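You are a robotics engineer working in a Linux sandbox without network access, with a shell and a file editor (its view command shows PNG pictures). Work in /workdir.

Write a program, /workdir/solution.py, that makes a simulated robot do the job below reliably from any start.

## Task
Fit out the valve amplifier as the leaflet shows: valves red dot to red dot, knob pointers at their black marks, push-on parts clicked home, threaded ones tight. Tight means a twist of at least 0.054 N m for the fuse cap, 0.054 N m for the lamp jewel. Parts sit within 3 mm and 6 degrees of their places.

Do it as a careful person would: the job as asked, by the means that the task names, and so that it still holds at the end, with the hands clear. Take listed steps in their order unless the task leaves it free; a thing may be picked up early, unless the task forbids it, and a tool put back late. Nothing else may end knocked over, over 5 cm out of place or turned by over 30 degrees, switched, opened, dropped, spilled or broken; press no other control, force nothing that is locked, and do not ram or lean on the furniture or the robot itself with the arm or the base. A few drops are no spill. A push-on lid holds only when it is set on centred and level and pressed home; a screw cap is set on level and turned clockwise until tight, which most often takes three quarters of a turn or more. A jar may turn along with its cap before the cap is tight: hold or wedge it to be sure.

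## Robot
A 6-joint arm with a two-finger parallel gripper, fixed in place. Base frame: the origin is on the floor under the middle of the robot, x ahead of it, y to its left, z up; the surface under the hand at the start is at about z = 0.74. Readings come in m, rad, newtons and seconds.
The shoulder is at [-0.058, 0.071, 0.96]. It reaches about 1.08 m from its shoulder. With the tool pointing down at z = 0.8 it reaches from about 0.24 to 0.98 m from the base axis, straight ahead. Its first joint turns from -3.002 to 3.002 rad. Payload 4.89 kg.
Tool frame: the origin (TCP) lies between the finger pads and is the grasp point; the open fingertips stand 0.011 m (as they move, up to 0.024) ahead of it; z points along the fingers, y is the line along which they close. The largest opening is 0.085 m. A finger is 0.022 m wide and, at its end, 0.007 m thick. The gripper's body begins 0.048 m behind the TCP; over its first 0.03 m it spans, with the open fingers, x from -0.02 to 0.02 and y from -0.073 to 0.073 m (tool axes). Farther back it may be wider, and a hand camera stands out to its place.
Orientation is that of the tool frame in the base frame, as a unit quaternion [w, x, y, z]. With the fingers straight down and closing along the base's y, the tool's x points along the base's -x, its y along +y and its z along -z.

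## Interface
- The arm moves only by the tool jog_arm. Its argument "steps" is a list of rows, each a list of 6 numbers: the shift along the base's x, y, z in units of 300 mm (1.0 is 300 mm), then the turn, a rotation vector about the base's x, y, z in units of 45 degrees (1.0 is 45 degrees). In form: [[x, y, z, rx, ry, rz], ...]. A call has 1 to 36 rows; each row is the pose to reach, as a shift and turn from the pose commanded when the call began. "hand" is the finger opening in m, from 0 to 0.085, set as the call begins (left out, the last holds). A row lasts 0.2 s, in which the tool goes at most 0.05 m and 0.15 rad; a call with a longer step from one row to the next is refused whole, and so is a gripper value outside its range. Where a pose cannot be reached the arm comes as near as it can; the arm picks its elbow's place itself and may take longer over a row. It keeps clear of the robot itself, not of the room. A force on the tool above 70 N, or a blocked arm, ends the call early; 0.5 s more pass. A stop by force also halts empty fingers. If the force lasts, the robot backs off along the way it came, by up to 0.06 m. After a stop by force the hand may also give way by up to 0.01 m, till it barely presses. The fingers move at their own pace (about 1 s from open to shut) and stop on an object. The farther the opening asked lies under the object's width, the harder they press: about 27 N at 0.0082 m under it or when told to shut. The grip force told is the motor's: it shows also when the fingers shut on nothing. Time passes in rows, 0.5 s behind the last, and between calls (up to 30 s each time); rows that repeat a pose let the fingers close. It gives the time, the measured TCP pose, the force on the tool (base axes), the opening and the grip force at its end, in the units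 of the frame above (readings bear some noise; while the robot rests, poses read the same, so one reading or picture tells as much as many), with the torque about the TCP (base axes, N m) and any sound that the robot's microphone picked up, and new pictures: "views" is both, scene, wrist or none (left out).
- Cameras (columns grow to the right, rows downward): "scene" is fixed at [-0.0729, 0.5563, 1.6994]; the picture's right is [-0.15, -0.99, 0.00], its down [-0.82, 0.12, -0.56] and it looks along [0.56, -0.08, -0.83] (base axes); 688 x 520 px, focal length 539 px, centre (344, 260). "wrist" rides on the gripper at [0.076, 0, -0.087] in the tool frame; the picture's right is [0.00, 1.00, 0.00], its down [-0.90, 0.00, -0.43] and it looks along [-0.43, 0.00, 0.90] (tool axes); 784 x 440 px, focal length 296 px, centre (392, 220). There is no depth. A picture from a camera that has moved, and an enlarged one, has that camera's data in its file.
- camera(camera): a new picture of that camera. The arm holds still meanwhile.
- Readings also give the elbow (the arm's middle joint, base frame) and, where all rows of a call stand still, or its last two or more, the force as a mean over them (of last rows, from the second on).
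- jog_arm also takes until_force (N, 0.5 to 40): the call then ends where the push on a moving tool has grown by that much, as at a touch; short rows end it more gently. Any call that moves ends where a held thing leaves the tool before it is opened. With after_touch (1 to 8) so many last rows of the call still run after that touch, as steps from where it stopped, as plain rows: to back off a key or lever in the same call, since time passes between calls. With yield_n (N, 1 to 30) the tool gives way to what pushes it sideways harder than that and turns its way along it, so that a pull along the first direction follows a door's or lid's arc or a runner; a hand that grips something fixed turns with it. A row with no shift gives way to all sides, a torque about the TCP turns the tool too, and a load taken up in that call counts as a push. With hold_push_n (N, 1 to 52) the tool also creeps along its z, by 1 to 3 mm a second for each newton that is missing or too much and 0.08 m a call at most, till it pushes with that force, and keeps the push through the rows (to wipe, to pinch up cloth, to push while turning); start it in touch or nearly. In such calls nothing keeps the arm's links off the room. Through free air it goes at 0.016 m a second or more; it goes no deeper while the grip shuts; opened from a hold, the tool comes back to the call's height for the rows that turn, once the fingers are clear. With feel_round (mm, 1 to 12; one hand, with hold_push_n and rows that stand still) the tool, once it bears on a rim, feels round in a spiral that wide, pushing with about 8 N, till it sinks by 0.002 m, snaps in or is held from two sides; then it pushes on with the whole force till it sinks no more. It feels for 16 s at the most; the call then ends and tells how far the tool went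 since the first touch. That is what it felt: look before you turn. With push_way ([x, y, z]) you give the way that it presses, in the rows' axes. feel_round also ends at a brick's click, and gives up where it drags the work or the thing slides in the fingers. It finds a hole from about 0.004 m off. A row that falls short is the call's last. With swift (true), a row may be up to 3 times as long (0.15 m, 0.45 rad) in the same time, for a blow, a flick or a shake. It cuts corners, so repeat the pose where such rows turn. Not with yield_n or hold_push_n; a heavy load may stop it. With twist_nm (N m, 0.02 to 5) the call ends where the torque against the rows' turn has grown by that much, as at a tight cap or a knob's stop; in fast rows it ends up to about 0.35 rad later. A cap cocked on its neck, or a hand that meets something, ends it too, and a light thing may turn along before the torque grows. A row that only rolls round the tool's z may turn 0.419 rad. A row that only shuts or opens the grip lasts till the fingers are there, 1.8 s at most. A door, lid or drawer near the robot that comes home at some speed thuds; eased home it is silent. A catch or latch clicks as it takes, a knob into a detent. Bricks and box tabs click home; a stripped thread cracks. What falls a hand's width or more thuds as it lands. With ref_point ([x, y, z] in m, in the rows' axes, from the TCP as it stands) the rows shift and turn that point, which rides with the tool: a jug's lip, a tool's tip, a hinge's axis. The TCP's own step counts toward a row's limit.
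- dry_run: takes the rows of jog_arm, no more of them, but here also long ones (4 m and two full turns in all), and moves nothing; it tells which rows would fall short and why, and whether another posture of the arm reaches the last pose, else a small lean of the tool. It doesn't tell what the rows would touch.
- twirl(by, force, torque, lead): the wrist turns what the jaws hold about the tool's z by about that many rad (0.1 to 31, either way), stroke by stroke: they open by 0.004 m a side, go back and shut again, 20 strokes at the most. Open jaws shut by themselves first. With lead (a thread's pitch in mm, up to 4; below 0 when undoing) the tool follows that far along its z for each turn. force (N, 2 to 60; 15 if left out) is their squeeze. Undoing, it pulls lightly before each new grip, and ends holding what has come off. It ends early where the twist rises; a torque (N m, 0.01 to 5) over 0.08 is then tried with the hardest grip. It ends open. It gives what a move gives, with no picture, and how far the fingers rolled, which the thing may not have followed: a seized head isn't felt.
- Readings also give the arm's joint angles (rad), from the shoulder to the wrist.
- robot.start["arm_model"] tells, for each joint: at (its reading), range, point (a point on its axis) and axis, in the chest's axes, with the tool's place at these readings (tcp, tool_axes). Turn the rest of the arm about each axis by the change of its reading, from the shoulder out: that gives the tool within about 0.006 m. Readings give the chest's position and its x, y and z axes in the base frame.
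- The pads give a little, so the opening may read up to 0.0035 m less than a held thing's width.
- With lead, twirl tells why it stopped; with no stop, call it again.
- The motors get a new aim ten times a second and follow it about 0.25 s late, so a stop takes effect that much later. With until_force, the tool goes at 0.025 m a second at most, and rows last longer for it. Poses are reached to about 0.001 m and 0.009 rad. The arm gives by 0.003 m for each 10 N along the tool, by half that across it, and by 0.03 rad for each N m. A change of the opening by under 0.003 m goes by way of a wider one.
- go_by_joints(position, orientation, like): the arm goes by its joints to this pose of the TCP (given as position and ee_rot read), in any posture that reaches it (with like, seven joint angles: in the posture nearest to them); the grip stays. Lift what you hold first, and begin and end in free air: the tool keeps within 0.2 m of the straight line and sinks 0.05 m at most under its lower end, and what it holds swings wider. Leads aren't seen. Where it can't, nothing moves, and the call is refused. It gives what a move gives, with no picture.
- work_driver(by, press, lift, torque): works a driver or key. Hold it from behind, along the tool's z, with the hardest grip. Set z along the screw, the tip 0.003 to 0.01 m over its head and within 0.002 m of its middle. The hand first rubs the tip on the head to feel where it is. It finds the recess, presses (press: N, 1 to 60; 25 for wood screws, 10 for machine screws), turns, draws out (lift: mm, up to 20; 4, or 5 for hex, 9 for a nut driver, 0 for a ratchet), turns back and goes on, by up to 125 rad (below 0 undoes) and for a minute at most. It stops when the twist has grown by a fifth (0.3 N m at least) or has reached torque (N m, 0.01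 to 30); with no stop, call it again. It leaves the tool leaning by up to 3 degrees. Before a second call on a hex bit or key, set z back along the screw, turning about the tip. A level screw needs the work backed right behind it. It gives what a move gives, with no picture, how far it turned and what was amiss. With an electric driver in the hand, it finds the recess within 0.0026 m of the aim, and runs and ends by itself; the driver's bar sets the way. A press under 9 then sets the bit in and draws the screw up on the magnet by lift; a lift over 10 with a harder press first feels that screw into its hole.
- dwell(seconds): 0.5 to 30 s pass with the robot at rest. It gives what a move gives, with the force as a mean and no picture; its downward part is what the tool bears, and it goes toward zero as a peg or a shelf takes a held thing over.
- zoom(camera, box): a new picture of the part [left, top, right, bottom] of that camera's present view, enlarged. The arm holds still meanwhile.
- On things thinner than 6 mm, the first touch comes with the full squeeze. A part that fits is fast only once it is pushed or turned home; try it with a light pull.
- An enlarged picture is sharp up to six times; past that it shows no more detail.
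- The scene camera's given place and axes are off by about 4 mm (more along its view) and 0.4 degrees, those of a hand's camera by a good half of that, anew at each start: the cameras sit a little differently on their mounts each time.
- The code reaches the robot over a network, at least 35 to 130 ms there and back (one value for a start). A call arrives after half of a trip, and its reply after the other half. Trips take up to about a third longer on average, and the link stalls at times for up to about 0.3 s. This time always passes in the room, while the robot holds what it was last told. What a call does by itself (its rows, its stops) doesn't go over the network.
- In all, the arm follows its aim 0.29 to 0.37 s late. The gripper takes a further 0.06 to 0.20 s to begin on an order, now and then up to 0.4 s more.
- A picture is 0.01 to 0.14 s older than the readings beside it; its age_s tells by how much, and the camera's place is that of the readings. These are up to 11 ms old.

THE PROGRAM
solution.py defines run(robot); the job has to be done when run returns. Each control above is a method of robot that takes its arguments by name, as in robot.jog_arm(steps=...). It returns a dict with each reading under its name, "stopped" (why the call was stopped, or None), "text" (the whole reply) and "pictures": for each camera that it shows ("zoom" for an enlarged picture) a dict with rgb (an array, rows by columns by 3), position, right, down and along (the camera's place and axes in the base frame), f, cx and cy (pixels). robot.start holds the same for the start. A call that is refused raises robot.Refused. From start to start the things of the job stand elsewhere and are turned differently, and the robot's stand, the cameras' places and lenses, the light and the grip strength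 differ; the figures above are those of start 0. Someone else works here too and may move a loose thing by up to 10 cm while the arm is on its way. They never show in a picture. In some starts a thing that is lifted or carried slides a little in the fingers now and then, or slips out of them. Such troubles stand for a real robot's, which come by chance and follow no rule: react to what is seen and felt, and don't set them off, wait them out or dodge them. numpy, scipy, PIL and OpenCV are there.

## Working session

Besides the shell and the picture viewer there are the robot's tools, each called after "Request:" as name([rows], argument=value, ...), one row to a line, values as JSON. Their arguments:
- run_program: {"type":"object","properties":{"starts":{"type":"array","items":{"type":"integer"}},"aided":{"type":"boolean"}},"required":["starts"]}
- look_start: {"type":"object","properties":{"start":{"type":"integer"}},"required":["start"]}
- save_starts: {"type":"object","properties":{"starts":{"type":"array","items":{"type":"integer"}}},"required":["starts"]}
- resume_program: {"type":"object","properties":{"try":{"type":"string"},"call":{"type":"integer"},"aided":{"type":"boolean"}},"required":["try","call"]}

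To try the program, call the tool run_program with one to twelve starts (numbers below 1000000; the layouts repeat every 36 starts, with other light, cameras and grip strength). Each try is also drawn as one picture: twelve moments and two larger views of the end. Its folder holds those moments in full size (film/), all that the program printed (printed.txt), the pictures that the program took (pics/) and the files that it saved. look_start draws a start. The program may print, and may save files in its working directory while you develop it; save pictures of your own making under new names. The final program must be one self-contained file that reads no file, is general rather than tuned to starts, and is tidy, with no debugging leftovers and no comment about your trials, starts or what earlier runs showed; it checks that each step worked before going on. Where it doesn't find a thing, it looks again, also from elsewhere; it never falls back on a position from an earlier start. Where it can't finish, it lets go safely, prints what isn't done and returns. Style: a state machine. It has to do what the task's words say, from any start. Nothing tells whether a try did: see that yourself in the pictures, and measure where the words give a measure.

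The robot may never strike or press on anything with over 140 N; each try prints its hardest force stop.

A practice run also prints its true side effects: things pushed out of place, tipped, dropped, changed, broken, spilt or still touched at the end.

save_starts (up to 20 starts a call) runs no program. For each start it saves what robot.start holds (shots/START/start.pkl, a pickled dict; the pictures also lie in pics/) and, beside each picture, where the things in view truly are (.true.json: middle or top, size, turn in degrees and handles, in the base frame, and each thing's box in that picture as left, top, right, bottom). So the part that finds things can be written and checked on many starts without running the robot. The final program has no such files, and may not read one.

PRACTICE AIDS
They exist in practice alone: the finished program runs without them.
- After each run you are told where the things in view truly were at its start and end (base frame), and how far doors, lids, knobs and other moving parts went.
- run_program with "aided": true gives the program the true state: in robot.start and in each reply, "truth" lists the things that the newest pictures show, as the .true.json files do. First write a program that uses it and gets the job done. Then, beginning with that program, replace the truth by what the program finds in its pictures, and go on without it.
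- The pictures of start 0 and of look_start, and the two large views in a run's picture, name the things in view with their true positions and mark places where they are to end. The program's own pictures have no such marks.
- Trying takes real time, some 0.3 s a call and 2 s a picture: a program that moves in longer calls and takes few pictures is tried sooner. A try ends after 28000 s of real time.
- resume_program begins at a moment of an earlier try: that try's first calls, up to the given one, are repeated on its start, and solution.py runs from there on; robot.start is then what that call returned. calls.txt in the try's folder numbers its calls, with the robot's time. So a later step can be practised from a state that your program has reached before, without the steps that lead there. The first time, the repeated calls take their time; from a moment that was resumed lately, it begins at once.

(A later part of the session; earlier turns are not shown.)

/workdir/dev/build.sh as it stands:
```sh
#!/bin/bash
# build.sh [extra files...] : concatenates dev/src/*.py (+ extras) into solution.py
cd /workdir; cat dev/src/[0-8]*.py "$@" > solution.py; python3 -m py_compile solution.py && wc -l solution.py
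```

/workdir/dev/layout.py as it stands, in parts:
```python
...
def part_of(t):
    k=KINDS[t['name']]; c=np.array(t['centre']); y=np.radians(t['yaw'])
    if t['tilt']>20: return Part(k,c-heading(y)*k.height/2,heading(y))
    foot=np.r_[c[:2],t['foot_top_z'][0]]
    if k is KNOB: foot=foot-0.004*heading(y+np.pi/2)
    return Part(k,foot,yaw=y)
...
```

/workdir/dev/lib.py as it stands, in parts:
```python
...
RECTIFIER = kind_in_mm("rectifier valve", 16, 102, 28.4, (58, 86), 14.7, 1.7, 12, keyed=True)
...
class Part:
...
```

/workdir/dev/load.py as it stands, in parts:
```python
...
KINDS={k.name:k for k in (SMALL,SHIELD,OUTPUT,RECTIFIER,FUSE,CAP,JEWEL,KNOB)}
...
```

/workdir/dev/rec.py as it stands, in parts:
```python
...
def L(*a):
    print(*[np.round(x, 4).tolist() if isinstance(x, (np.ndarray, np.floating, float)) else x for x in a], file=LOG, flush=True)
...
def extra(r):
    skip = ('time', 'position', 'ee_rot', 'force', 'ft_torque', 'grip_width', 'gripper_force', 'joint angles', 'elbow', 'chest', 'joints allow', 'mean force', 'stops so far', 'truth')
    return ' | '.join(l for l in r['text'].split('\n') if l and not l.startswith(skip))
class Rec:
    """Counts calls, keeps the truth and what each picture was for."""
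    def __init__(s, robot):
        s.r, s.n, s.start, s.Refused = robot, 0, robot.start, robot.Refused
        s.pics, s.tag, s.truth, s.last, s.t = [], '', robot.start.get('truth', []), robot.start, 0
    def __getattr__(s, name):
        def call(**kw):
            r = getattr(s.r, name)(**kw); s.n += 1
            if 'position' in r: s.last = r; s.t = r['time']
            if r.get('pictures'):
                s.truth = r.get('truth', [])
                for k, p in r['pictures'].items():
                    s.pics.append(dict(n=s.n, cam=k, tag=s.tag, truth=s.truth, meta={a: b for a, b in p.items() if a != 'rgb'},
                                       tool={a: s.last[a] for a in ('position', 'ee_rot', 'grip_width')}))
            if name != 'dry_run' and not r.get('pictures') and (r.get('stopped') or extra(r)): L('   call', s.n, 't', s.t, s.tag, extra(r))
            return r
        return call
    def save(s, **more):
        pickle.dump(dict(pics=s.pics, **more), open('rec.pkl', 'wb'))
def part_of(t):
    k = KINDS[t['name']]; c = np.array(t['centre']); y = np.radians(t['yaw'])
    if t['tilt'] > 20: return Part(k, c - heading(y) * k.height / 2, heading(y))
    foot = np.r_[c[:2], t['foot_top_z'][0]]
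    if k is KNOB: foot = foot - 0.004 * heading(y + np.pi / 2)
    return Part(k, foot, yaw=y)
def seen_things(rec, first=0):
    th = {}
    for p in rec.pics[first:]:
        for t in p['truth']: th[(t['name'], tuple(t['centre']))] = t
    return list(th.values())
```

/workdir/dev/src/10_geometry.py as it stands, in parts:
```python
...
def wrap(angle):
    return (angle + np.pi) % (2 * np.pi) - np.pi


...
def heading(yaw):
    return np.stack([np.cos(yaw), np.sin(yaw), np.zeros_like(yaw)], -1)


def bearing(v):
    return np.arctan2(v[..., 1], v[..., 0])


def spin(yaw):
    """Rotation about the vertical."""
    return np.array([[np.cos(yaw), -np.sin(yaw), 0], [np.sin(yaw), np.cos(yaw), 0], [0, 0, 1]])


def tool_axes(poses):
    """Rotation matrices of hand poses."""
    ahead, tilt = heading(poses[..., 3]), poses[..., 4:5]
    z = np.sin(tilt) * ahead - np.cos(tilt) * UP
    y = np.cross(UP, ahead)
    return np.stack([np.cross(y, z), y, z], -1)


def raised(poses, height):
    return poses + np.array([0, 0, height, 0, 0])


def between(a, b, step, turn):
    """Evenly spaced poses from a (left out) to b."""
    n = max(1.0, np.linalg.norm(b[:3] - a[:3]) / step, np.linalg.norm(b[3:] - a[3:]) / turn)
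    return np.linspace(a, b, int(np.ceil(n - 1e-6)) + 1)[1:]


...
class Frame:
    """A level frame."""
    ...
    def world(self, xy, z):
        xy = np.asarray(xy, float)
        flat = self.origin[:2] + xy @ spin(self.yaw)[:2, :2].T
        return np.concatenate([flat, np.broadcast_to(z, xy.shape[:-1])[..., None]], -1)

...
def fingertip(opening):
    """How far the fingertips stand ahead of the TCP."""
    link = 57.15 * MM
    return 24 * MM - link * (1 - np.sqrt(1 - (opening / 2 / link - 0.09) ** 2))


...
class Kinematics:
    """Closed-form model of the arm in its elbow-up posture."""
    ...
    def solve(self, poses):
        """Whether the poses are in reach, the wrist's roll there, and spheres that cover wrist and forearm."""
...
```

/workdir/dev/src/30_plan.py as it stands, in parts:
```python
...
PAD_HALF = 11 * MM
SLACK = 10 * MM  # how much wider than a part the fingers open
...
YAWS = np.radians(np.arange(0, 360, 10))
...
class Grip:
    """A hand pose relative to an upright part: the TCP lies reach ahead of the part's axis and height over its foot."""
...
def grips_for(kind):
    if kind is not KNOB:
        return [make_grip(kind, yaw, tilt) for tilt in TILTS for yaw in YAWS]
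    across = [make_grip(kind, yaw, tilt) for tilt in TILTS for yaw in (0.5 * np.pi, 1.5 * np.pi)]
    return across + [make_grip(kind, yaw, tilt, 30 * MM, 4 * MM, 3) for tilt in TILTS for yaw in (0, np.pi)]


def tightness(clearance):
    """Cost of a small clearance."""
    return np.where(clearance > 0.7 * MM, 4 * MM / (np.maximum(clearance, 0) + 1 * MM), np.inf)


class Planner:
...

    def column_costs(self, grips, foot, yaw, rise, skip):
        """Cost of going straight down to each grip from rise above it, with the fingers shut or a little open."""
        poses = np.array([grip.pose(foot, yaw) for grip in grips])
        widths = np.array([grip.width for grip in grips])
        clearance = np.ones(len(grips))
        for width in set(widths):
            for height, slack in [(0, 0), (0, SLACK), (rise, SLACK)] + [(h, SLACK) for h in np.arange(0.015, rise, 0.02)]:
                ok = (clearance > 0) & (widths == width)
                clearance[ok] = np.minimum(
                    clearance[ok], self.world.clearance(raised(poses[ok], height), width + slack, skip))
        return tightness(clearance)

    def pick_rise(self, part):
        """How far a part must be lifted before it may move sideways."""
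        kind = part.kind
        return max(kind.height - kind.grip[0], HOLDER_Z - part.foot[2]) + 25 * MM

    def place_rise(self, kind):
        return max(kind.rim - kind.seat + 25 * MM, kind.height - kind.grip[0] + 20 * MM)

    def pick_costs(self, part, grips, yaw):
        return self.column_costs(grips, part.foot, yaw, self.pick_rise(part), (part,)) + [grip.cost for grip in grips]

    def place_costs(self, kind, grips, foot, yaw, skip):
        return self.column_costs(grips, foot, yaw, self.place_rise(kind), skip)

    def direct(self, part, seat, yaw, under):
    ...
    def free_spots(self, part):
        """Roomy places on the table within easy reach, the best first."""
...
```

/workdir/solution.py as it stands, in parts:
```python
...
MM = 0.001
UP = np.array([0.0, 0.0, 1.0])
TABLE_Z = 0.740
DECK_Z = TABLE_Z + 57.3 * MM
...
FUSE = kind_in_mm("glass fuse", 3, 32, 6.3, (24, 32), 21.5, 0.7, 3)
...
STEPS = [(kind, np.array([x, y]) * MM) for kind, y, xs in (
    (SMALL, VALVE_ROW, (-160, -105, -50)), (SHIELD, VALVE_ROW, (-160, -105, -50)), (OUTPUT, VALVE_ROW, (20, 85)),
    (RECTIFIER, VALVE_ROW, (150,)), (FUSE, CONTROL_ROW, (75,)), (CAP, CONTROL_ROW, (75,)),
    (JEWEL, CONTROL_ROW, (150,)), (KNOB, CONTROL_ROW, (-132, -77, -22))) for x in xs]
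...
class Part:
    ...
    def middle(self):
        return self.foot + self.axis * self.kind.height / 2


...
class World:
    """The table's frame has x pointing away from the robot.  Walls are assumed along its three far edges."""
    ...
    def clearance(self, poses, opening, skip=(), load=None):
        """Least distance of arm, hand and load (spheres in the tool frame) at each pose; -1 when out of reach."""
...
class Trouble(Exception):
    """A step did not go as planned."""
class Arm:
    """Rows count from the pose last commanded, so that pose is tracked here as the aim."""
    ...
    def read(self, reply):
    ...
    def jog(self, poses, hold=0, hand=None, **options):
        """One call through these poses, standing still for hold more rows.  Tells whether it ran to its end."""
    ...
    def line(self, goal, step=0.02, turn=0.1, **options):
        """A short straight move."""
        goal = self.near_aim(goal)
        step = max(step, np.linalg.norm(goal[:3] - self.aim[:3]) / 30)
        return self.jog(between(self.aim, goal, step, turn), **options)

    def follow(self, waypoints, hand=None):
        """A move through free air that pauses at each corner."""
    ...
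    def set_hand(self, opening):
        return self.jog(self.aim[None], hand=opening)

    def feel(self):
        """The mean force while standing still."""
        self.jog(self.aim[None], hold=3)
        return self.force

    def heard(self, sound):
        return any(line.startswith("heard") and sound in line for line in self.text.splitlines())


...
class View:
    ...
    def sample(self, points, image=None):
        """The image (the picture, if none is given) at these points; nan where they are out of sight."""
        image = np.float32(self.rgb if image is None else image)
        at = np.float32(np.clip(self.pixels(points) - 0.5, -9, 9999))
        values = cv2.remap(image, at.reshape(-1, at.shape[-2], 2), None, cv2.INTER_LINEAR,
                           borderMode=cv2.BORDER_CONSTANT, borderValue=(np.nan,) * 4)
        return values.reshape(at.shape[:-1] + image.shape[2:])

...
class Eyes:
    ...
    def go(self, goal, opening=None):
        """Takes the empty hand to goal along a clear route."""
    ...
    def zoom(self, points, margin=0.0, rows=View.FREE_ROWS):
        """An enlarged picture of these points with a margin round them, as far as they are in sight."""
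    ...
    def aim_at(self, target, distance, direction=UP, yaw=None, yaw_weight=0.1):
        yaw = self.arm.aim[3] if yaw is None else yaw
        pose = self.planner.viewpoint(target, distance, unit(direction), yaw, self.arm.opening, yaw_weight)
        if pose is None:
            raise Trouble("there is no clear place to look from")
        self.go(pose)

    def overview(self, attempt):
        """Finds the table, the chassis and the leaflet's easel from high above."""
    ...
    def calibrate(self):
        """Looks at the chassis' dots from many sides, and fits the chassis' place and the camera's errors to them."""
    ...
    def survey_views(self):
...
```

```bash
cd /workdir
cat >> dev/src/30_plan.py <<'E'

    def staging(self, part):
        """A grip, a free place on the table and a yaw there, for a part that cannot go straight to its seat."""
        kind = part.kind
        if part.upright:
            grips = grips_for(kind)
            picks = np.array([grip.pose(part.foot, part.yaw) for grip in grips])
            costs = self.pick_costs(part, grips, part.yaw)
        else:
            grips, picks = zip(*lying_grips(part))
            costs = self.column_costs(np.array(picks), grips, 50 * MM, (part,)) + [grip.cost for grip in grips]
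        for index in np.argsort(costs)[:min(8, np.isfinite(costs).sum())]:
            for spot in self.free_spots(part):
                yaws = part.yaw + YAWS
                poses = np.array([grips[index].pose(spot, yaw) for yaw in yaws])
                cost = self.column_costs(poses, [grips[index]] * len(yaws), self.pick_rise(part), (part,))
                cost += 0.2 * abs(self.kinematics.solve(poses)[1])
                if np.isfinite(cost.min()):
                    yield grips[index], picks[index], spot, yaws[np.argmin(cost)]

    def turning_window(self, pose, centre, opening, skip):
        """How far the hand can turn about the vertical through centre: (clockwise, counterclockwise)."""
        limits = []
        for sign in (-1, 1):
            angles = np.arange(1, 40) * 0.06
            clear = self.world.clearance(turned(pose, centre, sign * angles), opening, skip) > 2.5 * MM
            limits.append(0.06 * np.sum(np.cumprod(clear)))
        return limits
E
python3 - <<'E'
s=open('/workdir/dev/src/30_plan.py').read()
s=s.replace('''    def column_costs(self, grips, foot, yaw, rise, skip):
        """Cost of going straight down to each grip from rise above it, with the fingers shut or a little open."""
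        poses = np.array([grip.pose(foot, yaw) for grip in grips])
''','''    def column_costs(self, poses, grips, rise, skip):
        """Cost of going straight down to each pose from rise above it, with the fingers shut or a little open."""
''')
s=s.replace('''        return self.column_costs(grips, part.foot, yaw, self.pick_rise(part), (part,)) + [grip.cost for grip in grips]
''','''        poses = np.array([grip.pose(part.foot, yaw) for grip in grips])
        return self.column_costs(poses, grips, self.pick_rise(part), (part,)) + [grip.cost for grip in grips]
''')
s=s.replace('''        return self.column_costs(grips, foot, yaw, self.place_rise(kind), skip)
''','''        poses = np.array([grip.pose(foot, yaw) for grip in grips])
        return self.column_costs(poses, grips, self.place_rise(kind), skip)
''')
s=s.replace('''def tightness(clearance):''','''def lying_grips(part):
    """(grip, pose) for a part on its side: the hand leans toward its top, and a quarter turn stands it up."""
    kind, tip = part.kind, fingertip(part.kind.width)
    radius = part.middle[2] - TABLE_Z
    for tilt in np.radians([45, 55, 35, 62, 28]):
        for along in (0.5, 0.3, 0.7):
            edge = kind.grip[0] + along * (kind.grip[1] - kind.grip[0]) - 0.1 * (kind.grip[1] - kind.grip[0])
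            lift = max(1.2 * MM, radius - 13 * MM) + PAD_HALF * np.sin(tilt) + tip * np.cos(tilt) - radius
            height = edge + tip * np.sin(tilt)
            for side in (-1, 1):
                yaw = bearing(side * -part.axis)
                pose = np.r_[part.foot + height * part.axis + lift * UP, yaw, side * tilt]
                cost = 3 * abs(tilt - np.pi / 4) + abs(along - 0.5)
                yield Grip(0, side * (tilt - np.pi / 2), side * lift, height, kind.width, 0, cost), pose


def tightness(clearance):''')
open('/workdir/dev/src/30_plan.py','w').write(s)
s=open('/workdir/dev/src/10_geometry.py').read()
s=s.replace('''def between(a, b''','''def shifted(pose, shift):
    return pose + np.r_[shift, 0, 0]


def turned(pose, centre, angles):
    """The pose turned by each angle about the vertical through centre."""
    return np.array([np.r_[centre + spin(a) @ (pose[:3] - centre), pose[3] + a, pose[4]] for a in angles])


def between(a, b''')
open('/workdir/dev/src/10_geometry.py','w').write(s)
E
cat > dev/src/80_job.py <<'E'


# ---------------------------------------------------------------------------------------------------------------------
# The job.

class Job:
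    """A state machine: each state is a method that does one step, checks it and returns the next state."""

    def __init__(self, robot, eyes=Eyes):
        self.world = World(Kinematics(robot.start))
        self.planner = Planner(self.world)
        self.arm = Arm(robot, self.world.kinematics)
        self.eyes = eyes(robot, self.arm, self.planner)
        self.todo, self.undone = list(STEPS), []
        self.troubles = 0
        self.part = self.grip = self.held = None

    def run(self):
        state = self.find_bench
        while state:
            try:
                L('STATE', state.__name__, self.part and self.part.kind.name, 't', self.arm.robot.t, 'call', self.arm.robot.n)
                self.arm.robot.tag = state.__name__
                state = state()
            except Trouble as trouble:
                L('TROUBLE', trouble)
                self.troubles += 1
                state = self.recover
        for kind, _ in self.undone + self.todo:
            print(f"Not done: {kind.name}")

    def find_bench(self):
        self.eyes.overview(self.troubles)
        self.eyes.calibrate()
        return self.survey

    def survey(self):
        self.eyes.survey()
        return self.choose

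    def choose(self):
        if not self.todo:
            return self.finish
        kind, _ = self.todo[0]
        loose = [part for part in self.world.parts if part.kind is kind and not part.fitted]
        if not loose:
            raise Trouble(f"no {kind.name} was found")
        self.part = min(loose, key=lambda part: (not part.upright, np.linalg.norm(part.foot - self.seat())))
        return self.check_chassis

    def seat(self):
        kind, place = self.todo[0]
        return self.world.chassis.world(place, DECK_Z + kind.seat)

    def under(self):
        """The fitted parts that the present one goes over."""
        return [part for part in self.world.parts
                if part.fitted and np.linalg.norm((part.foot - self.seat())[:2]) < 10 * MM]

    def check_chassis(self):
        return self.measure

    def measure(self):
        self.eyes.measure(self.part)
        return self.plan

    def plan(self):
        part = self.part
        direct = part.upright and self.planner.direct(part, self.seat(), self.world.chassis.yaw, self.under())
        if direct:
            self.grip, self.goal_yaw = direct
            self.pick_pose, self.goal, self.arrive = self.grip.pose(part.foot, part.yaw), self.seat(), self.enter
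        else:
            staging = next(self.planner.staging(part), None)
            if not staging:
                raise Trouble(f"there is no room to grip the {part.kind.name}")
            self.grip, self.pick_pose, self.goal, self.goal_yaw = staging
            self.arrive = self.set_down
        L('plan', self.arrive.__name__, 'tilt', np.degrees(self.grip.tilt), 'width', self.grip.width, self.pick_pose, self.goal)
        return self.pick

    def pick(self):
        arm, part, grip = self.arm, self.part, self.grip
        rise = self.planner.pick_rise(part) if part.upright else 50 * MM
        self.eyes.go(raised(self.pick_pose, rise), grip.width + SLACK)
        self.eyes.snap(part, 'before')
        if not arm.line(raised(self.pick_pose, 3 * MM), step=5 * MM, until_force=6):
            raise Trouble("the fingers met something on the way down")
        arm.line(shifted(arm.aim, self.pick_pose[:3] - arm.position), step=1 * MM)
        error = self.pick_pose[:3] - arm.position
        if np.linalg.norm(error) > 0.9 * MM:
            arm.line(shifted(arm.aim, 0.8 * error), step=1 * MM)
        arm.set_hand(0)
        L('gripped', (arm.position - self.pick_pose[:3]) * 1000, arm.width, arm.force)
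        if abs(arm.width - grip.width) > 2.5 * MM:
            raise Trouble(f"the {part.kind.name} is not between the fingers")
        nominal = tool_axes(self.pick_pose).T @ (part.foot - self.pick_pose[:3])
        self.held = arm.axes.T @ (part.foot - arm.position)
        self.held[1] = nominal[1]
        self.eyes.snap(part, 'gripped', self.held)
        if not arm.line(raised(arm.aim, rise), step=8 * MM):
            raise Trouble(f"the {part.kind.name} did not come up")
        self.eyes.snap(part, 'lifted', self.held)
        return self.carry

    def foot(self):
        """Where the held part's foot is."""
        return self.arm.position + self.arm.axes @ self.held + Arm.GIVE * max(self.arm.force[2], 0) * UP

    def load(self):
        kind, axis = self.part.kind, tool_axes(self.grip.pose(np.zeros(3), 0.0))[2]
        ends = min(kind.radius, kind.height / 2)
        return np.array([np.r_[self.held + h * axis, kind.radius] for h in np.linspace(ends, kind.height - ends, 4)])

    def carry(self):
        arm, part = self.arm, self.part
        rise = self.planner.place_rise(part.kind) if self.arrive == self.enter else 30 * MM
        goal = raised(self.grip.pose(self.goal, self.goal_yaw), rise)
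        route = self.planner.route(arm.aim, goal, self.grip.width, (part,), self.load())
        if not route or not arm.follow(route):
            raise Trouble(f"the {part.kind.name} could not be carried")
        self.eyes.snap(part, 'carried', self.held)
        return self.arrive

    def steer(self, target, tolerance):
        """Brings the held part's foot to target in free air."""
        arm = self.arm
        for attempt in range(7):
            error = target - self.foot()
            L('  steer', error * 1000)
            if np.hypot(*error[:2]) < tolerance * (1 + 0.15 * attempt) and abs(error[2]) < 1 * MM:
                return
            step = np.clip(np.linalg.norm(error) / 5, 0.3 * MM, 4 * MM)
            if not arm.line(shifted(arm.aim, error * (1 if attempt < 2 else 0.7)), step=step, hold=2):
                raise Trouble(f"the {self.part.kind.name} met something")

    def set_down(self):
        arm = self.arm
        self.steer(self.goal + 5 * MM * UP, 1.5 * MM)
        arm.line(raised(arm.aim, -12 * MM), step=0.6 * MM, until_force=1.5)
        L('set down', (self.foot() - self.goal) * 1000, arm.force)
        self.part.foot, self.part.axis, self.part.yaw = self.goal, UP, self.goal_yaw
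        self.let_go(self.planner.pick_rise(self.part))
        return self.measure

    def let_go(self, rise):
        self.arm.set_hand(self.grip.width + SLACK)
        self.held = None
        self.arm.line(raised(self.arm.aim, rise), step=10 * MM)

    def enter(self):
        arm, kind = self.arm, self.part.kind
        rim = self.goal + (kind.rim - kind.seat) * UP
        ring = [0.7 * MM * heading(a) for a in np.arange(6) * np.pi / 3]
        for offset in [np.zeros(3), np.zeros(3), *ring, *(2 * spin(np.pi / 6) @ o for o in ring)]:
            self.steer(rim + offset + 2 * MM * UP, 0.3 * MM)
            arm.line(raised(arm.aim, rim[2] - 2 * MM - self.foot()[2]), step=0.6 * MM, hold=3)
            L('  probe', (self.foot() - rim) * 1000, arm.force)
            if arm.force[2] < 2.5:
                return self.press
            arm.line(raised(arm.aim, 4 * MM), step=1 * MM, hold=2)
        raise Trouble(f"the {kind.name} does not go into its place")

    def press(self):
        arm, kind = self.arm, self.part.kind
        depth = self.foot()[2] - self.goal[2]
        if depth > 16 * MM:
            arm.line(raised(arm.aim, 12 * MM - depth), step=3 * MM, until_force=4, hold=2)
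            L('  fast', (self.foot() - self.goal) * 1000, arm.force)
        for _ in range(3):
            depth = self.foot()[2] - self.goal[2]
            arm.line(raised(arm.aim, -depth - 0.5 * MM * kind.push), step=0.7 * MM, until_force=max(1, kind.push - arm.force[2]))
            click = arm.heard("snap")
            arm.feel()
            L('  press', (self.foot() - self.goal) * 1000, arm.force, click)
            if self.foot()[2] - self.goal[2] < 1.5 * MM:
                break
        return self.tighten if kind.threaded else self.release

    def tighten(self):
        arm, width = self.arm, self.grip.width
        centre = self.goal + arm.aim[:3] - arm.position
        arm.line(raised(arm.aim, -0.3 * MM * (3 - arm.force[2])))
        clockwise, back = self.planner.turning_window(arm.aim, centre, width + 8 * MM, (self.part, *self.under()))
        L('window', clockwise, back)
        stroke, total = clockwise, 0
        while total < 12 * np.pi:
            angles = -np.linspace(0, stroke, int(stroke / 0.14) + 2)[1:]
            yaw = arm.pose[3]
            done = not arm.jog(turned(arm.aim, centre, angles), twist_nm=0.08)
            total += yaw - arm.pose[3]
            L('  stroke', total, (arm.position - self.goal) * 1000, arm.force, arm.torque, arm.stopped)
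            if done:
                for k in range(8):
                    self.eyes.snap(self.part, 'tight', self.held)
                    tq = []
                    for _ in range(6):
                        arm.feel()
                        tq.append(arm.torque[2] - np.cross(self.goal - arm.position, arm.force)[2])
                    L('  torque', yaw - arm.pose[3], np.mean(tq), arm.force)
                    arm.jog(turned(arm.aim, centre, [-0.04, -0.08]))
                break
            self.eyes.snap(self.part, 'stroke', self.held)
            arm.set_hand(width + 8 * MM)
            stroke = min(clockwise + back, 2.6)
            arm.jog(turned(arm.aim, centre, np.linspace(0, stroke, int(stroke / 0.14) + 2)[1:]))
            arm.set_hand(0)
        return self.release

    def release(self):
        part = self.part
        part.foot, part.axis, part.yaw, part.fitted = self.goal, UP, self.goal_yaw, True
        self.let_go(self.planner.place_rise(part.kind))
        return self.verify

    def verify(self):
        self.eyes.verify(self.part)
        self.todo.pop(0)
        self.troubles = 0
        return self.choose

    def recover(self):
        self.eyes.snap(self.part, 'trouble', self.held)
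        if self.held is not None and self.arm.width > self.grip.width - 3 * MM:
            return None
        self.held = None
        self.arm.line(raised(self.arm.aim, 0.04), hand=max(0.03, self.arm.width + SLACK))
        if self.troubles > 2:
            self.undone.append(self.todo.pop(0))
            self.troubles = 0
        return self.survey

    def finish(self):
        self.eyes.aim_at(self.world.chassis.origin, 0.35)
        self.eyes.zoom(self.world.chassis.origin, 0.2)
        return None
E
cat > dev/expB.py <<'E'
class TrueEyes(Eyes):
    def survey(s):
        rec, w = s.robot, s.world; first = len(rec.pics)
        rec.tag = 'survey' if not w.parts else 'resurvey'
        s.survey_views()
        th = seen_things(rec, 0 if not w.parts else first); L('things', th)
        w.parts = [p for p in w.parts if p.fitted]
        w.holders = [Frame(np.array(t['centre']), np.radians(t['yaw'] + 90)) for t in th if t['name'] == 'valve holder']
        for t in th:
            if t['name'] in KINDS:
                p = part_of(t)
                if not any(q.kind is p.kind and np.linalg.norm((q.foot - p.foot)[:2]) < 0.01 for q in w.parts): w.parts.append(p)
        if not any(p.kind is FUSE for p in w.parts): L('no fuse')
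    def true(s, part, at):
        c = [t for t in s.robot.truth if t['name'] == part.kind.name]
        return min(c, key=lambda t: np.linalg.norm(t['centre'] - at)) if c else None
    def measure(s, part):
        rec = s.robot
        for k in range(3):
            top = part.foot + part.axis * part.kind.height if part.upright else part.middle
            s.aim_at(top, 0.2)
            rec.tag = 'near'; s.zoom(top, 0.12)
            t = s.true(part, part.middle); L('truth', t)
            if t is None: raise Trouble('lost')
            p = part_of(t); moved = np.linalg.norm(p.foot - part.foot)
            part.foot, part.axis, part.yaw = p.foot, p.axis, p.yaw
            if not part.upright:
                v = s.zoom(top, 0.07); ends = np.array([[part.middle + sg * part.axis * (part.kind.height / 2 - d) + side * np.cross(UP, part.axis) for d in np.linspace(0.012, 0.03, 9) for side in (-0.005, 0, 0.005)] for sg in (-1, 1)])
                c = v.sample(ends).mean(1); L('lying ends', c)
            if moved < 0.004: break
            L('MOVED', moved)
        rec.tag = 'close'; s.zoom(top, 0.03 if part.upright else 0.07)
        if part.kind.keyed or part.kind is FUSE:
            s.aim_at(top, 0.19, UP + 0.5 * heading(s.arm.aim[3] + np.pi)); rec.tag = 'oblique'; s.zoom(part.middle, 0.02 + part.kind.height / 4)
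    def snap(s, part, tag, held=None):
        a = s.arm; s.robot.tag = tag
        if part is None: return
        s.zoom(a.position + a.axes[:, 2] * (0.05 if tag == 'before' else 0.02), 0.04, rows=440)
        t = s.true(part, a.position)
        if t:
            c = a.axes.T @ (np.array(t['centre']) - a.position)
            L('snap', tag, 'in tool', np.round(c * 1000, 1), 'relyaw', round(np.degrees(wrap(np.radians(t['yaw']) - a.pose[3]))), 'tilt', t['tilt'], t['foot_top_z'], 'w', a.width, t['centre'])
        else: L('snap', tag, 'not seen')
    def verify(s, part):
        top = part.foot + UP * part.kind.height; w = s.world
        s.aim_at(top, 0.2)
        s.robot.tag = 'fitted'; s.zoom(top, 0.03)
        t = s.true(part, part.middle)
        if t: L('FITTED', part.kind.name, np.round((part_of(t).foot - part.foot) * 1000, 1), round(np.degrees(wrap(np.radians(t['yaw']) - w.chassis.yaw))), t['tilt'])
        s.robot.tag = 'dots'; s.zoom(top, 0.12)
        L('chassis', [(t['centre'], t['yaw']) for t in s.robot.truth if 'chassis' in t['name']])
def run(robot):
    rec = Rec(robot); job = Job(rec, TrueEyes); world = job.world
    try: job.run()
    except Exception:
        L(traceback.format_exc()); print(traceback.format_exc()[-300:])
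    rec.save(lens=job.eyes.lens, chassis=world.chassis and (world.chassis.origin, world.chassis.yaw), table=world.table and (world.table.origin, world.table.yaw, world.table_half), base=world.kinematics.shoulder)
E
python3 - <<'E'
import json
for s in (1,3,7,10,11,13):
    for t in json.load(open(f'/workdir/shots/{s}/pics/000_scene.true.json'))['things']:
        if t['tilt']>20: print(s,t)
E
sed -i "s/        self.eyes.overview(self.troubles)/        self.arm.robot.tag = 'overview'; self.eyes.overview(self.troubles); self.arm.robot.tag = 'calib'/" dev/src/80_job.py; cat runs/006_start10/pics/061_zoom.json
```

```text
1 {'name': 'rectifier valve', 'centre': [0.331, -0.495, 0.756], 'size': [0.032, 0.032, 0.102], 'yaw': -75.0, 'tilt': 90, 'foot_top_z': [0.734, 0.778], 'box': [518, 258, 572, 281]}
3 {'name': 'rectifier valve', 'centre': [0.05, -0.663, 0.756], 'size': [0.032, 0.032, 0.102], 'yaw': 45.0, 'tilt': 90, 'foot_top_z': [0.74, 0.772], 'box': [532, 225, 580, 255]}
7 {'name': 'small valve', 'centre': [0.741, 0.228, 0.75], 'size': [0.021, 0.021, 0.052], 'yaw': -11.0, 'tilt': 90, 'foot_top_z': [0.736, 0.765], 'box': [292, 343, 314, 370]}
7 {'name': 'rectifier valve', 'centre': [0.557, -0.286, 0.756], 'size': [0.032, 0.032, 0.102], 'yaw': -100.0, 'tilt': 90, 'foot_top_z': [0.74, 0.772], 'box': [425, 187, 468, 209]}
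10 {'name': 'rectifier valve', 'centre': [0.206, -0.434, 0.756], 'size': [0.032, 0.032, 0.102], 'yaw': -27.0, 'tilt': 90, 'foot_top_z': [0.74, 0.772], 'box': [488, 265, 510, 292]}
11 {'name': 'rectifier valve', 'centre': [0.097, -0.573, 0.756], 'size': [0.032, 0.032, 0.102], 'yaw': -151.0, 'tilt': 90, 'foot_top_z': [0.74, 0.772], 'box': [444, 180, 482, 205]}
13 {'name': 'rectifier valve', 'centre': [0.451, 0.533, 0.756], 'size': [0.032, 0.032, 0.102], 'yaw': -102.0, 'tilt': 90, 'foot_top_z': [0.74, 0.772], 'box': [466, 223, 498, 255]}
{"position": [0.174, -0.3659, 0.9094], "right": [0.9011, 0.4335, 0.0007], "down": [0.392, -0.8157, 0.4255], "along": [0.1851, -0.3832, -0.905], "f": 571.4, "cx": 393.9, "cy": 210.4, "age_s": 0.083}
```

```bash
cd /workdir; python3 - <<'E'
for f in ('dev/rec.py','dev/layout.py'):
    s=open(f).read()
    s=s.replace("return Part(k, c - heading(y) * k.height / 2, heading(y))","return Part(k, c - heading(y - np.pi / 2) * k.height / 2, heading(y - np.pi / 2))").replace("return Part(k,c-heading(y)*k.height/2,heading(y))","return Part(k,c-heading(y-np.pi/2)*k.height/2,heading(y-np.pi/2))")
    open(f,'w').write(s)
s=open('dev/expB.py').read()
s=s.replace("L('lying ends', c)\n","L('lying ends', c)\n                if part.kind is RECTIFIER and c[1, 0] / c[1, 2] > c[0, 0] / c[0, 2]: part.foot, part.axis = part.foot + part.axis * part.kind.height, -part.axis\n")
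s=s.replace("moved = np.linalg.norm(p.foot - part.foot)","moved = np.linalg.norm(p.middle - part.middle)")
open('dev/expB.py','w').write(s)
E
dev/build.sh; cd dev; cat > t_stage.py <<'E'
from layout import *
import time
for s in (1,3,6,7,10,11,13,15,17,20,25,32,34,35):
    w=world(s); P=Planner(w)
    for p in w.parts:
        if not p.upright:
            t0=time.time(); r=next(P.staging(p),None)
            if r is None: print(s,p.kind.name,'NONE'); continue
            g,pick,spot,yaw=r
            f=tool_axes(pick).T@(p.foot-pick[:3]); a=tool_axes(pick).T@p.axis; q=g.pose(spot,yaw)
            print(s,p.kind.name,pick.round(3),q.round(3),(q[:3]+tool_axes(q)@f-spot).round(4),(tool_axes(q)@a).round(3),round(time.time()-t0,1))
E
python3 t_stage.py; cd ..; dev/build.sh dev/rec.py dev/expB.py
```

```text
1126 solution.py
1 rectifier valve [ 0.298 -0.504  0.767 -2.88  -0.785] [ 0.298 -0.499  0.826  4.887  0.785] [0. 0. 0.] [ 0. -0.  1.] 0.0
3 rectifier valve [ 0.075 -0.688  0.767 -0.785 -0.785] [ 0.089 -0.602  0.826  4.538  0.785] [-0.  0.  0.] [-0. -0.  1.] 0.0
6 rectifier valve [ 0.655  0.151  0.768 -0.332 -0.611] [0.755 0.034 0.823 6.109 0.96 ] [0. 0. 0.] [-0.  0.  1.] 0.0
7 small valve NONE
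7 rectifier valve [ 0.523 -0.28   0.767  2.967 -0.785] [0.571 0.121 0.826 0.    0.785] [0. 0. 0.] [ 0. -0.  1.] 0.0
10 rectifier valve [ 0.192 -0.462  0.768 -2.042 -0.611] [ 0.174 -0.453  0.823  4.712  0.96 ] [0. 0. 0.] [ 0. -0.  1.] 0.0
11 rectifier valve [ 0.08  -0.543  0.767  2.077 -0.785] [ 0.096 -0.552  0.826  4.538  0.785] [-0.  0.  0.] [ 0. -0.  1.] 0.0
13 rectifier valve [ 0.426  0.538  0.768  2.932 -0.611] [0.413 0.523 0.817 0.873 0.96 ] [0. 0. 0.] [-0.  0.  1.] 0.0
15 rectifier valve [ 0.422 -0.637  0.767 -1.134  0.785] [ 0.428 -0.628  0.826  5.934 -0.785] [0. 0. 0.] [-0.  0.  1.] 0.0
17 rectifier valve [ 0.678 -0.356  0.769 -0.89  -0.489] [ 0.659 -0.275  0.82   0.     1.082] [0. 0. 0.] [ 0. -0.  1.] 0.0
20 rectifier valve [-0.032 -0.536  0.767  2.321 -0.785] [ 0.013 -0.518  0.826  4.363  0.785] [0. 0. 0.] [-0. -0.  1.] 0.0
25 rectifier valve [ 0.593 -0.313  0.768  0.768 -0.611] [ 0.562 -0.331  0.817  5.411  0.96 ] [0. 0. 0.] [ 0. -0.  1.] 0.0
32 rectifier valve NONE
34 rectifier valve [ 0.554 -0.255  0.767  2.95  -0.785] [ 0.634 -0.285  0.826  5.585  0.785] [0. 0. 0.] [ 0. -0.  1.] 0.0
35 rectifier valve [ 0.202 -0.519  0.767 -1.1   -0.785] [ 0.096 -0.559  0.826  4.538  0.785] [ 0. -0.  0.] [-0. -0.  1.] 0.0
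1225 solution.py
```

Request:
run_program(starts=[48,46,69], aided=true)

```text
start 48: the program ran to its end; ended at 1602 s after 919 calls; force stops 0; side effects: none; picture: runs/013_start48/film.png
truly, at the start (base frame, m): amplifier chassis middle [0.501, 0.437, 0.805], turned -40.0 degrees; small valve middle [0.237, 0.658, 0.766], turned 66.0 degrees; valve shield middle [0.197, 0.54, 0.769], turned -147.0 degrees; small valve middle [0.286, 0.648, 0.779], turned -87.0 degrees; valve shield middle [0.125, 0.557, 0.769], turned 21.0 degrees; small valve middle [0.371, 0.67, 0.766], turned -166.0 degrees; valve shield middle [0.232, 0.767, 0.769], turned 74.0 degrees; output valve middle [0.682, 0.259, 0.788], turned -75.0 degrees; output valve middle [0.785, 0.414, 0.782], turned 172.0 degrees; rectifier valve middle [0.638, 0.215, 0.797], turned -30.0 degrees; pointer knob middle [0.704, 0.06, 0.748], turned 160.0 degrees; pointer knob middle [0.773, 0.199, 0.748], turned 141.0 degrees; pointer knob middle [0.857, 0.476, 0.748], turned -167.0 degrees; fuse cap middle [0.31, 0.434, 0.751], turned 127.0 degrees; lamp jewel middle [0.853, 0.232, 0.749], turned -49.0 degrees; valve holder middle [0.301, 0.661, 0.753], turned -47.0 degrees
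truly, at the end (base frame, m): amplifier chassis middle [0.501, 0.437, 0.805], turned -41.0 degrees; small valve middle [0.458, 0.463, 0.826], turned -40.0 degrees; valve shield middle [0.374, 0.535, 0.831], turned -37.0 degrees; small valve middle [0.416, 0.499, 0.826], turned -41.0 degrees; valve shield middle [0.416, 0.499, 0.831], turned 79.0 degrees; small valve middle [0.374, 0.535, 0.826], turned -34.0 degrees; valve shield middle [0.458, 0.463, 0.831], turned -41.0 degrees; output valve middle [0.511, 0.418, 0.841], turned -41.0 degrees; output valve middle [0.561, 0.376, 0.841], turned -40.0 degrees; rectifier valve middle [0.61, 0.333, 0.851], turned -41.0 degrees; pointer knob middle [0.442, 0.401, 0.809], turned -40.0 degrees; pointer knob middle [0.358, 0.472, 0.81], turned -41.0 degrees; pointer knob middle [0.4, 0.437, 0.809], turned -40.0 degrees; fuse cap middle [0.514, 0.336, 0.823], turned 154.0 degrees; lamp jewel middle [0.571, 0.288, 0.812], turned 99.0 degrees; leaflet middle [0.454, 0.807, 0.873], turned -46.0 degrees

start 46: the program ran to its end; ended at 1265 s after 778 calls; force stops 0; side effects: va knob0 is still touched; picture: runs/013_start46/film.png
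truly, at the start (base frame, m): amplifier chassis middle [0.541, -0.374, 0.805], turned -143.0 degrees; small valve middle [0.611, -0.053, 0.779], turned -104.0 degrees; valve shield middle [0.834, -0.16, 0.769], turned 38.0 degrees; small valve middle [0.69, -0.115, 0.779], turned 14.0 degrees; valve shield middle [0.732, -0.011, 0.769], turned -128.0 degrees; small valve middle [0.73, -0.191, 0.766], turned -26.0 degrees; valve shield middle [0.806, -0.009, 0.769], turned -131.0 degrees; output valve middle [0.387, -0.587, 0.788], turned -164.0 degrees; output valve middle [0.432, -0.63, 0.788], turned -89.0 degrees; rectifier valve middle [0.206, -0.434, 0.756], turned -27.0 degrees; pointer knob middle [0.292, -0.614, 0.748], turned -81.0 degrees; pointer knob middle [0.187, -0.684, 0.748], turned -49.0 degrees; pointer knob middle [0.409, -0.726, 0.748], turned 0.0 degrees; fuse cap middle [0.282, -0.486, 0.751], turned 44.0 degrees; lamp jewel middle [0.423, -0.265, 0.749], turned 147.0 degrees; valve holder middle [0.666, -0.097, 0.753], turned -129.0 degrees
truly, at the end (base frame, m): amplifier chassis middle [0.541, -0.374, 0.805], turned -143.0 degrees; valve shield middle [0.664, -0.271, 0.831], turned -123.0 degrees; valve shield middle [0.577, -0.337, 0.831], turned -173.0 degrees; output valve middle [0.521, -0.379, 0.841], turned -143.0 degrees; output valve middle [0.469, -0.419, 0.841], turned -143.0 degrees; rectifier valve middle [0.198, -0.43, 0.756], turned -27.0 degrees; pointer knob middle [0.61, -0.244, 0.821], turned -143.0 degrees; pointer knob middle [0.187, -0.684, 0.748], turned -49.0 degrees; fuse cap middle [0.441, -0.365, 0.823], turned -28.0 degrees; lamp jewel middle [0.381, -0.41, 0.812], turned -65.0 degrees; valve holder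 middle [0.666, -0.096, 0.753], turned -128.0 degrees; leaflet middle [0.919, -0.331, 0.873], turned -135.0 degrees; valve holder middle [0.387, -0.587, 0.753], turned -134.0 degrees
Not done: rectifier valve
Not done: pointer knob
Not done: pointer knob
Not done: pointer knob

start 69: the program did not end by itself; ended at 23007 s after 17622 calls; force stops 0; side effects: none; picture: runs/013_start69/film.png
truly, at the start (base frame, m): amplifier chassis middle [0.727, 0.524, 0.805], turned 40.0 degrees; small valve middle [0.373, 0.64, 0.779], turned -21.0 degrees; valve shield middle [0.543, 0.591, 0.769], turned -136.0 degrees; small valve middle [0.373, 0.743, 0.766], turned 4.0 degrees; valve shield middle [0.549, 0.701, 0.769], turned -135.0 degrees; small valve middle [0.488, 0.858, 0.766], turned -13.0 degrees; valve shield middle [0.3, 0.609, 0.769], turned 112.0 degrees; output valve middle [0.883, 0.345, 0.788], turned -63.0 degrees; output valve middle [0.841, 0.422, 0.782], turned -106.0 degrees; rectifier valve middle [0.849, 0.293, 0.797], turned -18.0 degrees; pointer knob middle [0.737, 0.167, 0.748], turned -3.0 degrees; pointer knob middle [0.916, 0.248, 0.748], turned -124.0 degrees; pointer knob middle [1.032, 0.379, 0.748], turned -170.0 degrees; lamp jewel middle [0.579, 0.329, 0.749], turned -147.0 degrees
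truly, at the end (base frame, m): amplifier chassis middle [0.727, 0.524, 0.805], turned 40.0 degrees; valve shield middle [0.609, 0.416, 0.832], turned 7.0 degrees; valve shield middle [0.652, 0.451, 0.831], turned 80.0 degrees; valve shield middle [0.694, 0.486, 0.831], turned 70.0 degrees; output valve middle [0.798, 0.572, 0.841], turned 40.0 degrees; rectifier valve middle [0.848, 0.613, 0.85], turned 39.0 degrees; pointer knob middle [0.737, 0.167, 0.748], turned -3.0 degrees; lamp jewel middle [0.416, 0.519, 0.749], turned 47.0 degrees; valve holder middle [0.424, 0.688, 0.753], turned -46.0 degrees; leaflet middle [0.614, 0.919, 0.873], turned -45.0 degrees
```

```bash
cd /workdir; wc -l runs/013_*/log.txt; grep -v '^things\|^   call.*snap$' runs/013_start48/log.txt | cut -c1-170 | head -75; tail -30 runs/013_start69/log.txt | cut -c1-200
```

```text
    532 runs/013_start46/log.txt
    668 runs/013_start48/log.txt
  16082 runs/013_start69/log.txt
  17282 total
STATE find_bench None t 0 call 0
STATE survey None t 38.6 call 26
STATE choose None t 73.9 call 46
STATE check_chassis small valve t 73.9 call 46
STATE measure small valve t 73.9 call 46
truth {'name': 'small valve', 'centre': [0.371, 0.67, 0.766], 'size': [0.021, 0.021, 0.052], 'yaw': -166.0, 'tilt': 0, 'foot_top_z': [0.74, 0.792]}
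STATE plan small valve t 80.8 call 51
plan enter tilt -16.0 width 0.021 [0.3735, 0.6663, 0.7909, -0.9774, -0.2793] [0.3743, 0.535, 0.8]
STATE pick small valve t 80.8 call 51
snap before in tool [-16.9, -0.5, 75.5] relyaw -110 tilt 0 [0.74, 0.792] w 0.0309 [0.371, 0.67, 0.766]
gripped [0.3889, 0.6228, 0.1395] 0.021 [-0.27, 0.16, 0.06]
snap gripped in tool [-3.4, 0.1, 25.0] relyaw -110 tilt 0 [0.74, 0.792] w 0.021 [0.372, 0.67, 0.766]
snap lifted in tool [-3.2, 0.1, 24.8] relyaw -96 tilt 0 [0.792, 0.844] w 0.021 [0.371, 0.67, 0.818]
STATE carry small valve t 97.8 call 61
snap carried in tool [-3.3, 0.1, 25.4] relyaw -95 tilt 1 [0.847, 0.899] w 0.021 [0.374, 0.535, 0.873]
STATE enter small valve t 102.9 call 63
  steer [0.3573, 0.4975, -24.5454]
  steer [0.2501, -0.8126, 0.4636]
  steer [-0.9499, 0.2874, 0.3916]
  steer [0.5501, 0.1874, -0.5244]
  steer [-0.0499, -0.5126, 0.1756]
  steer [-0.7499, 0.4874, 0.3756]
  steer [-0.8499, 0.4874, -0.8244]
  probe [-0.4501, 0.6126, -1.4486] [0.13, 0.0, 0.09]
STATE press small valve t 118.7 call 71
   call 72 t 120.3 press stopped in row 5: the force on the tool changed by as much as was asked; the commanded pose now lies on the row's line, as far along as the tool 
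  fast [-0.4501, 0.0126, 13.5694] [-0.18, -0.69, 1.15]
   call 73 t 126.8 press heard: snap | stopped in row 29: the force on the tool changed by as much as was asked; the commanded pose now lies on the row's line, as far alo
  press [0.0261, 0.1627, 0.2096] [-0.47, -2.61, 0.24] True
STATE release small valve t 128.4 call 74
STATE verify small valve t 131.3 call 76
FITTED small valve [-0.3, 1.0, 0.0] 14 0
chassis [([0.501, 0.437, 0.805], -40.0)]
STATE choose small valve t 132.8 call 79
STATE check_chassis small valve t 132.8 call 79
STATE measure small valve t 132.8 call 79
truth {'name': 'small valve', 'centre': [0.286, 0.648, 0.779], 'size': [0.021, 0.021, 0.052], 'yaw': -87.0, 'tilt': 0, 'foot_top_z': [0.753, 0.805]}
STATE plan small valve t 136.9 call 84
plan enter tilt 0.0 width 0.021 [0.286, 0.648, 0.8017, -0.6458, 0.0] [0.4161, 0.4993, 0.8]
STATE pick small valve t 136.9 call 84
snap before in tool [0.0, -0.4, 74.6] relyaw -50 tilt 0 [0.753, 0.805] w 0.0319 [0.286, 0.648, 0.779]
gripped [0.8, -0.8, -0.5484] 0.0207 [-0.06, -0.17, 0.02]
snap gripped in tool [1.1, 0.2, 22.2] relyaw -50 tilt 0 [0.753, 0.805] w 0.0207 [0.286, 0.648, 0.779]
snap lifted in tool [0.3, 0.1, 22.2] relyaw -50 tilt 0 [0.805, 0.857] w 0.0207 [0.286, 0.647, 0.831]
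STATE carry small valve t 150.6 call 93
snap carried in tool [1.2, 0.6, 22.5] relyaw -50 tilt 0 [0.846, 0.898] w 0.0207 [0.417, 0.5, 0.872]
STATE enter small valve t 154.1 call 95
  steer [-1.015, 0.0406, -23.4049]
  steer [1.985, 0.5406, -0.6049]
  steer [0.985, -0.3594, -0.5049]
  steer [0.085, -0.3594, -0.4049]
  probe [0.615, 0.5594, -2.1951] [0.03, 0.22, -0.1]
STATE press small valve t 163.8 call 99
  fast [0.415, -0.0406, 14.0569] [-0.5, -0.53, 1.84]
   call 101 t 171.0 press heard: snap | stopped in row 24: the force on the tool changed by as much as was asked; the commanded pose now lies on the row's line, as far al
  press [-0.2197, -0.1486, -0.033] [0.4, -0.75, 0.22] True
STATE release small valve t 172.6 call 102
STATE verify small valve t 175.8 call 104
FITTED small valve [-0.1, -0.3, 0.0] 0 0
chassis [([0.501, 0.437, 0.805], -40.0)]
STATE choose small valve t 177.2 call 107
STATE check_chassis small valve t 177.2 call 107
STATE measure small valve t 177.2 call 107
truth {'name': 'small valve', 'centre': [0.237, 0.658, 0.766], 'size': [0.021, 0.021, 0.052], 'yaw': 66.0, 'tilt': 0, 'foot_top_z': [0.74, 0.792]}
STATE plan small valve t 182.0 call 112
plan enter tilt -16.0 width 0.021 [0.2338, 0.6611, 0.7909, 2.3736, -0.2793] [0.4579, 0.4635, 0.8]
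STATE pick small valve t 182.0 call 112
snap before in tool [-16.3, -0.2, 75.1] relyaw -70 tilt 0 [0.74, 0.792] w 0.0314 [0.237, 0.658, 0.766]
gripped [-0.0698, 0.3806, 0.3395] 0.0206 [0.0, 0.01, -0.08]
snap gripped in tool [-2.2, 0.1, 25.6] relyaw -70 tilt 0 [0.74, 0.792] w 0.0206 [0.237, 0.658, 0.766]
snap lifted in tool [-2.4, 0.2, 25.7] relyaw -70 tilt 0 [0.791, 0.843] w 0.0206 [0.237, 0.659, 0.817]
STATE carry small valve t 196.3 call 121
snap carried in tool [-2.6, -0.6, 25.5] relyaw -70 tilt 0 [0.847, 0.899] w 0.0206 [0.46, 0.463, 0.873]
STATE enter small valve t 201.7 call 123
  steer [-1.3605, 0.0171, -24.1115]
STATE pick lamp jewel t 22962.5 call 17588
snap before in tool [0.5, -0.2, 70.7] relyaw 0 tilt 0 [0.74, 0.757] w 0.0296 [0.416, 0.52, 0.749]
gripped [-0.6, -0.3, 0.1025] 0.0202 [0.0, 0.1, 0.11]
snap gripped in tool [-0.6, -0.3, 17.9] relyaw 0 tilt 0 [0.74, 0.757] w 0.0202 [0.416, 0.52, 0.749]
snap lifted in tool [0.2, 0.4, 18.7] relyaw 0 tilt 0 [0.791, 0.808] w 0.0202 [0.416, 0.52, 0.799]
STATE carry lamp jewel t 22973.5 call 17597
snap carried in tool [0.1, -0.1, 17.9] relyaw 0 tilt 0 [0.77, 0.787] w 0.0202 [0.416, 0.517, 0.779]
STATE set_down lamp jewel t 22974.8 call 17599
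  steer [0.0934, 1.3882, -25.0012]
  steer [-0.7066, -0.8118, 0.7988]
   call 17601 t 22980.6 set_down stopped in row 13: the force on the tool changed by as much as was asked; the commanded pose now lies on the row's line, as far along as the tool got
set down [0.7066, 1.4118, -0.1088] [-0.2, 0.0, 0.3]
STATE measure lamp jewel t 22984.2 call 17603
truth {'name': 'lamp jewel', 'centre': [0.417, 0.52, 0.749], 'size': [0.02, 0.02, 0.017], 'yaw': 47.0, 'tilt': 0, 'foot_top_z': [0.74, 0.757]}
STATE plan lamp jewel t 22985.6 call 17606
plan set_down tilt 0.0 width 0.0199 [0.417, 0.52, 0.7668, 0.8203, 0.0] [0.4165, 0.519, 0.74]
STATE pick lamp jewel t 22985.6 call 17606
snap before in tool [0.5, 0.3, 69.2] relyaw 0 tilt 0 [0.74, 0.757] w 0.0297 [0.417, 0.52, 0.749]
gripped [0.0, 0.0, -0.4975] 0.0198 [0.14, -0.21, 0.17]
snap gripped in tool [0.0, 0.0, 17.3] relyaw 0 tilt 0 [0.74, 0.757] w 0.0198 [0.417, 0.52, 0.749]
snap lifted in tool [0.3, -0.7, 17.2] relyaw 0 tilt 0 [0.791, 0.808] w 0.0198 [0.417, 0.519, 0.799]
STATE carry lamp jewel t 22995.6 call 17614
snap carried in tool [0.8, 0.1, 17.9] relyaw 0 tilt 0 [0.77, 0.788] w 0.0198 [0.416, 0.519, 0.779]
STATE set_down lamp jewel t 22996.9 call 17616
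  steer [-0.1944, -0.5069, -25.6001]
  steer [0.3538, 0.3142, 0.0]
   call 17618 t 23002.3 set_down stopped in row 11: the force on the tool changed by as much as was asked; the commanded pose now lies on the row's line, as far along as the tool got
set down [-0.1538, -0.3142, 0.1] [0.2, 0.0, -0.6]
STATE measure lamp jewel t 23005.7 call 17620
truth {'name': 'lamp jewel', 'centre': [0.416, 0.519, 0.749], 'size': [0.02, 0.02, 0.017], 'yaw': 47.0, 'tilt': 0, 'foot_top_z': [0.74, 0.757]}
```

```bash
cd /workdir
python3 - <<'E'
s=open('dev/rec.py').read()
s=s.replace("class Rec:","BUDGET, T0 = 2400, time.time()\nclass OutOfTime(Exception): pass\nclass Rec:")
s=s.replace("            r = getattr(s.r, name)(**kw); s.n += 1","            if s.t > BUDGET or s.n > 1800 or time.time() - T0 > 1.1 * BUDGET + 300: raise OutOfTime()\n            r = getattr(s.r, name)(**kw); s.n += 1")
s=s.replace("    return ' | '.join(l for l in r['text'].split('\\n') if l and not l.startswith(skip))","    return ' | '.join(l.split('; the commanded pose now')[0] for l in r['text'].split('\\n') if l and not l.startswith(skip))")
open('dev/rec.py','w').write(s)
E
du -sh runs/013_*; df -h /workdir | tail -1; grep -h 'call ' runs/013_*/log.txt | grep -v STATE | sed 's/.*t [0-9.]* //; s/row [0-9]*/row N/; s/[0-9.]\+/#/g' | sort | uniq -c | sort -rn | cut -c1-330 | head -30; grep -n 'MOVED\|TROUBLE' runs/013_*/log.txt | head -20
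```

```text
79M	runs/013_start46
89M	runs/013_start48
2.1G	runs/013_start69
/dev/vda        252G  4.0G   78G   5% /
    966 set_down stopped in row N: the force on the tool changed by as much as was asked; the commanded pose now lies on the row's line, as far along as the tool got
     31 press stopped in row N: the force on the tool changed by as much as was asked; the commanded pose now lies on the row's line, as far along as the tool got
     22 press heard: snap | stopped in row N: the force on the tool changed by as much as was asked; the commanded pose now lies on the row's line, as far along as the tool got
      5 stroke stopped in row N: the torque grew by the amount asked; the commanded pose is now the measured one
      5 press heard: snap
      1 release heard: pop
runs/013_start46/log.txt:244:TROUBLE the rectifier valve is not between the fingers
runs/013_start46/log.txt:259:TROUBLE the rectifier valve is not between the fingers
runs/013_start46/log.txt:274:TROUBLE the rectifier valve is not between the fingers
runs/013_start46/log.txt:530:TROUBLE the pointer knob does not go into its place
runs/013_start48/log.txt:239:TROUBLE the rectifier valve is not between the fingers
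runs/013_start48/log.txt:253:TROUBLE the rectifier valve is not between the fingers
runs/013_start48/log.txt:392:TROUBLE the lamp jewel is not between the fingers
```

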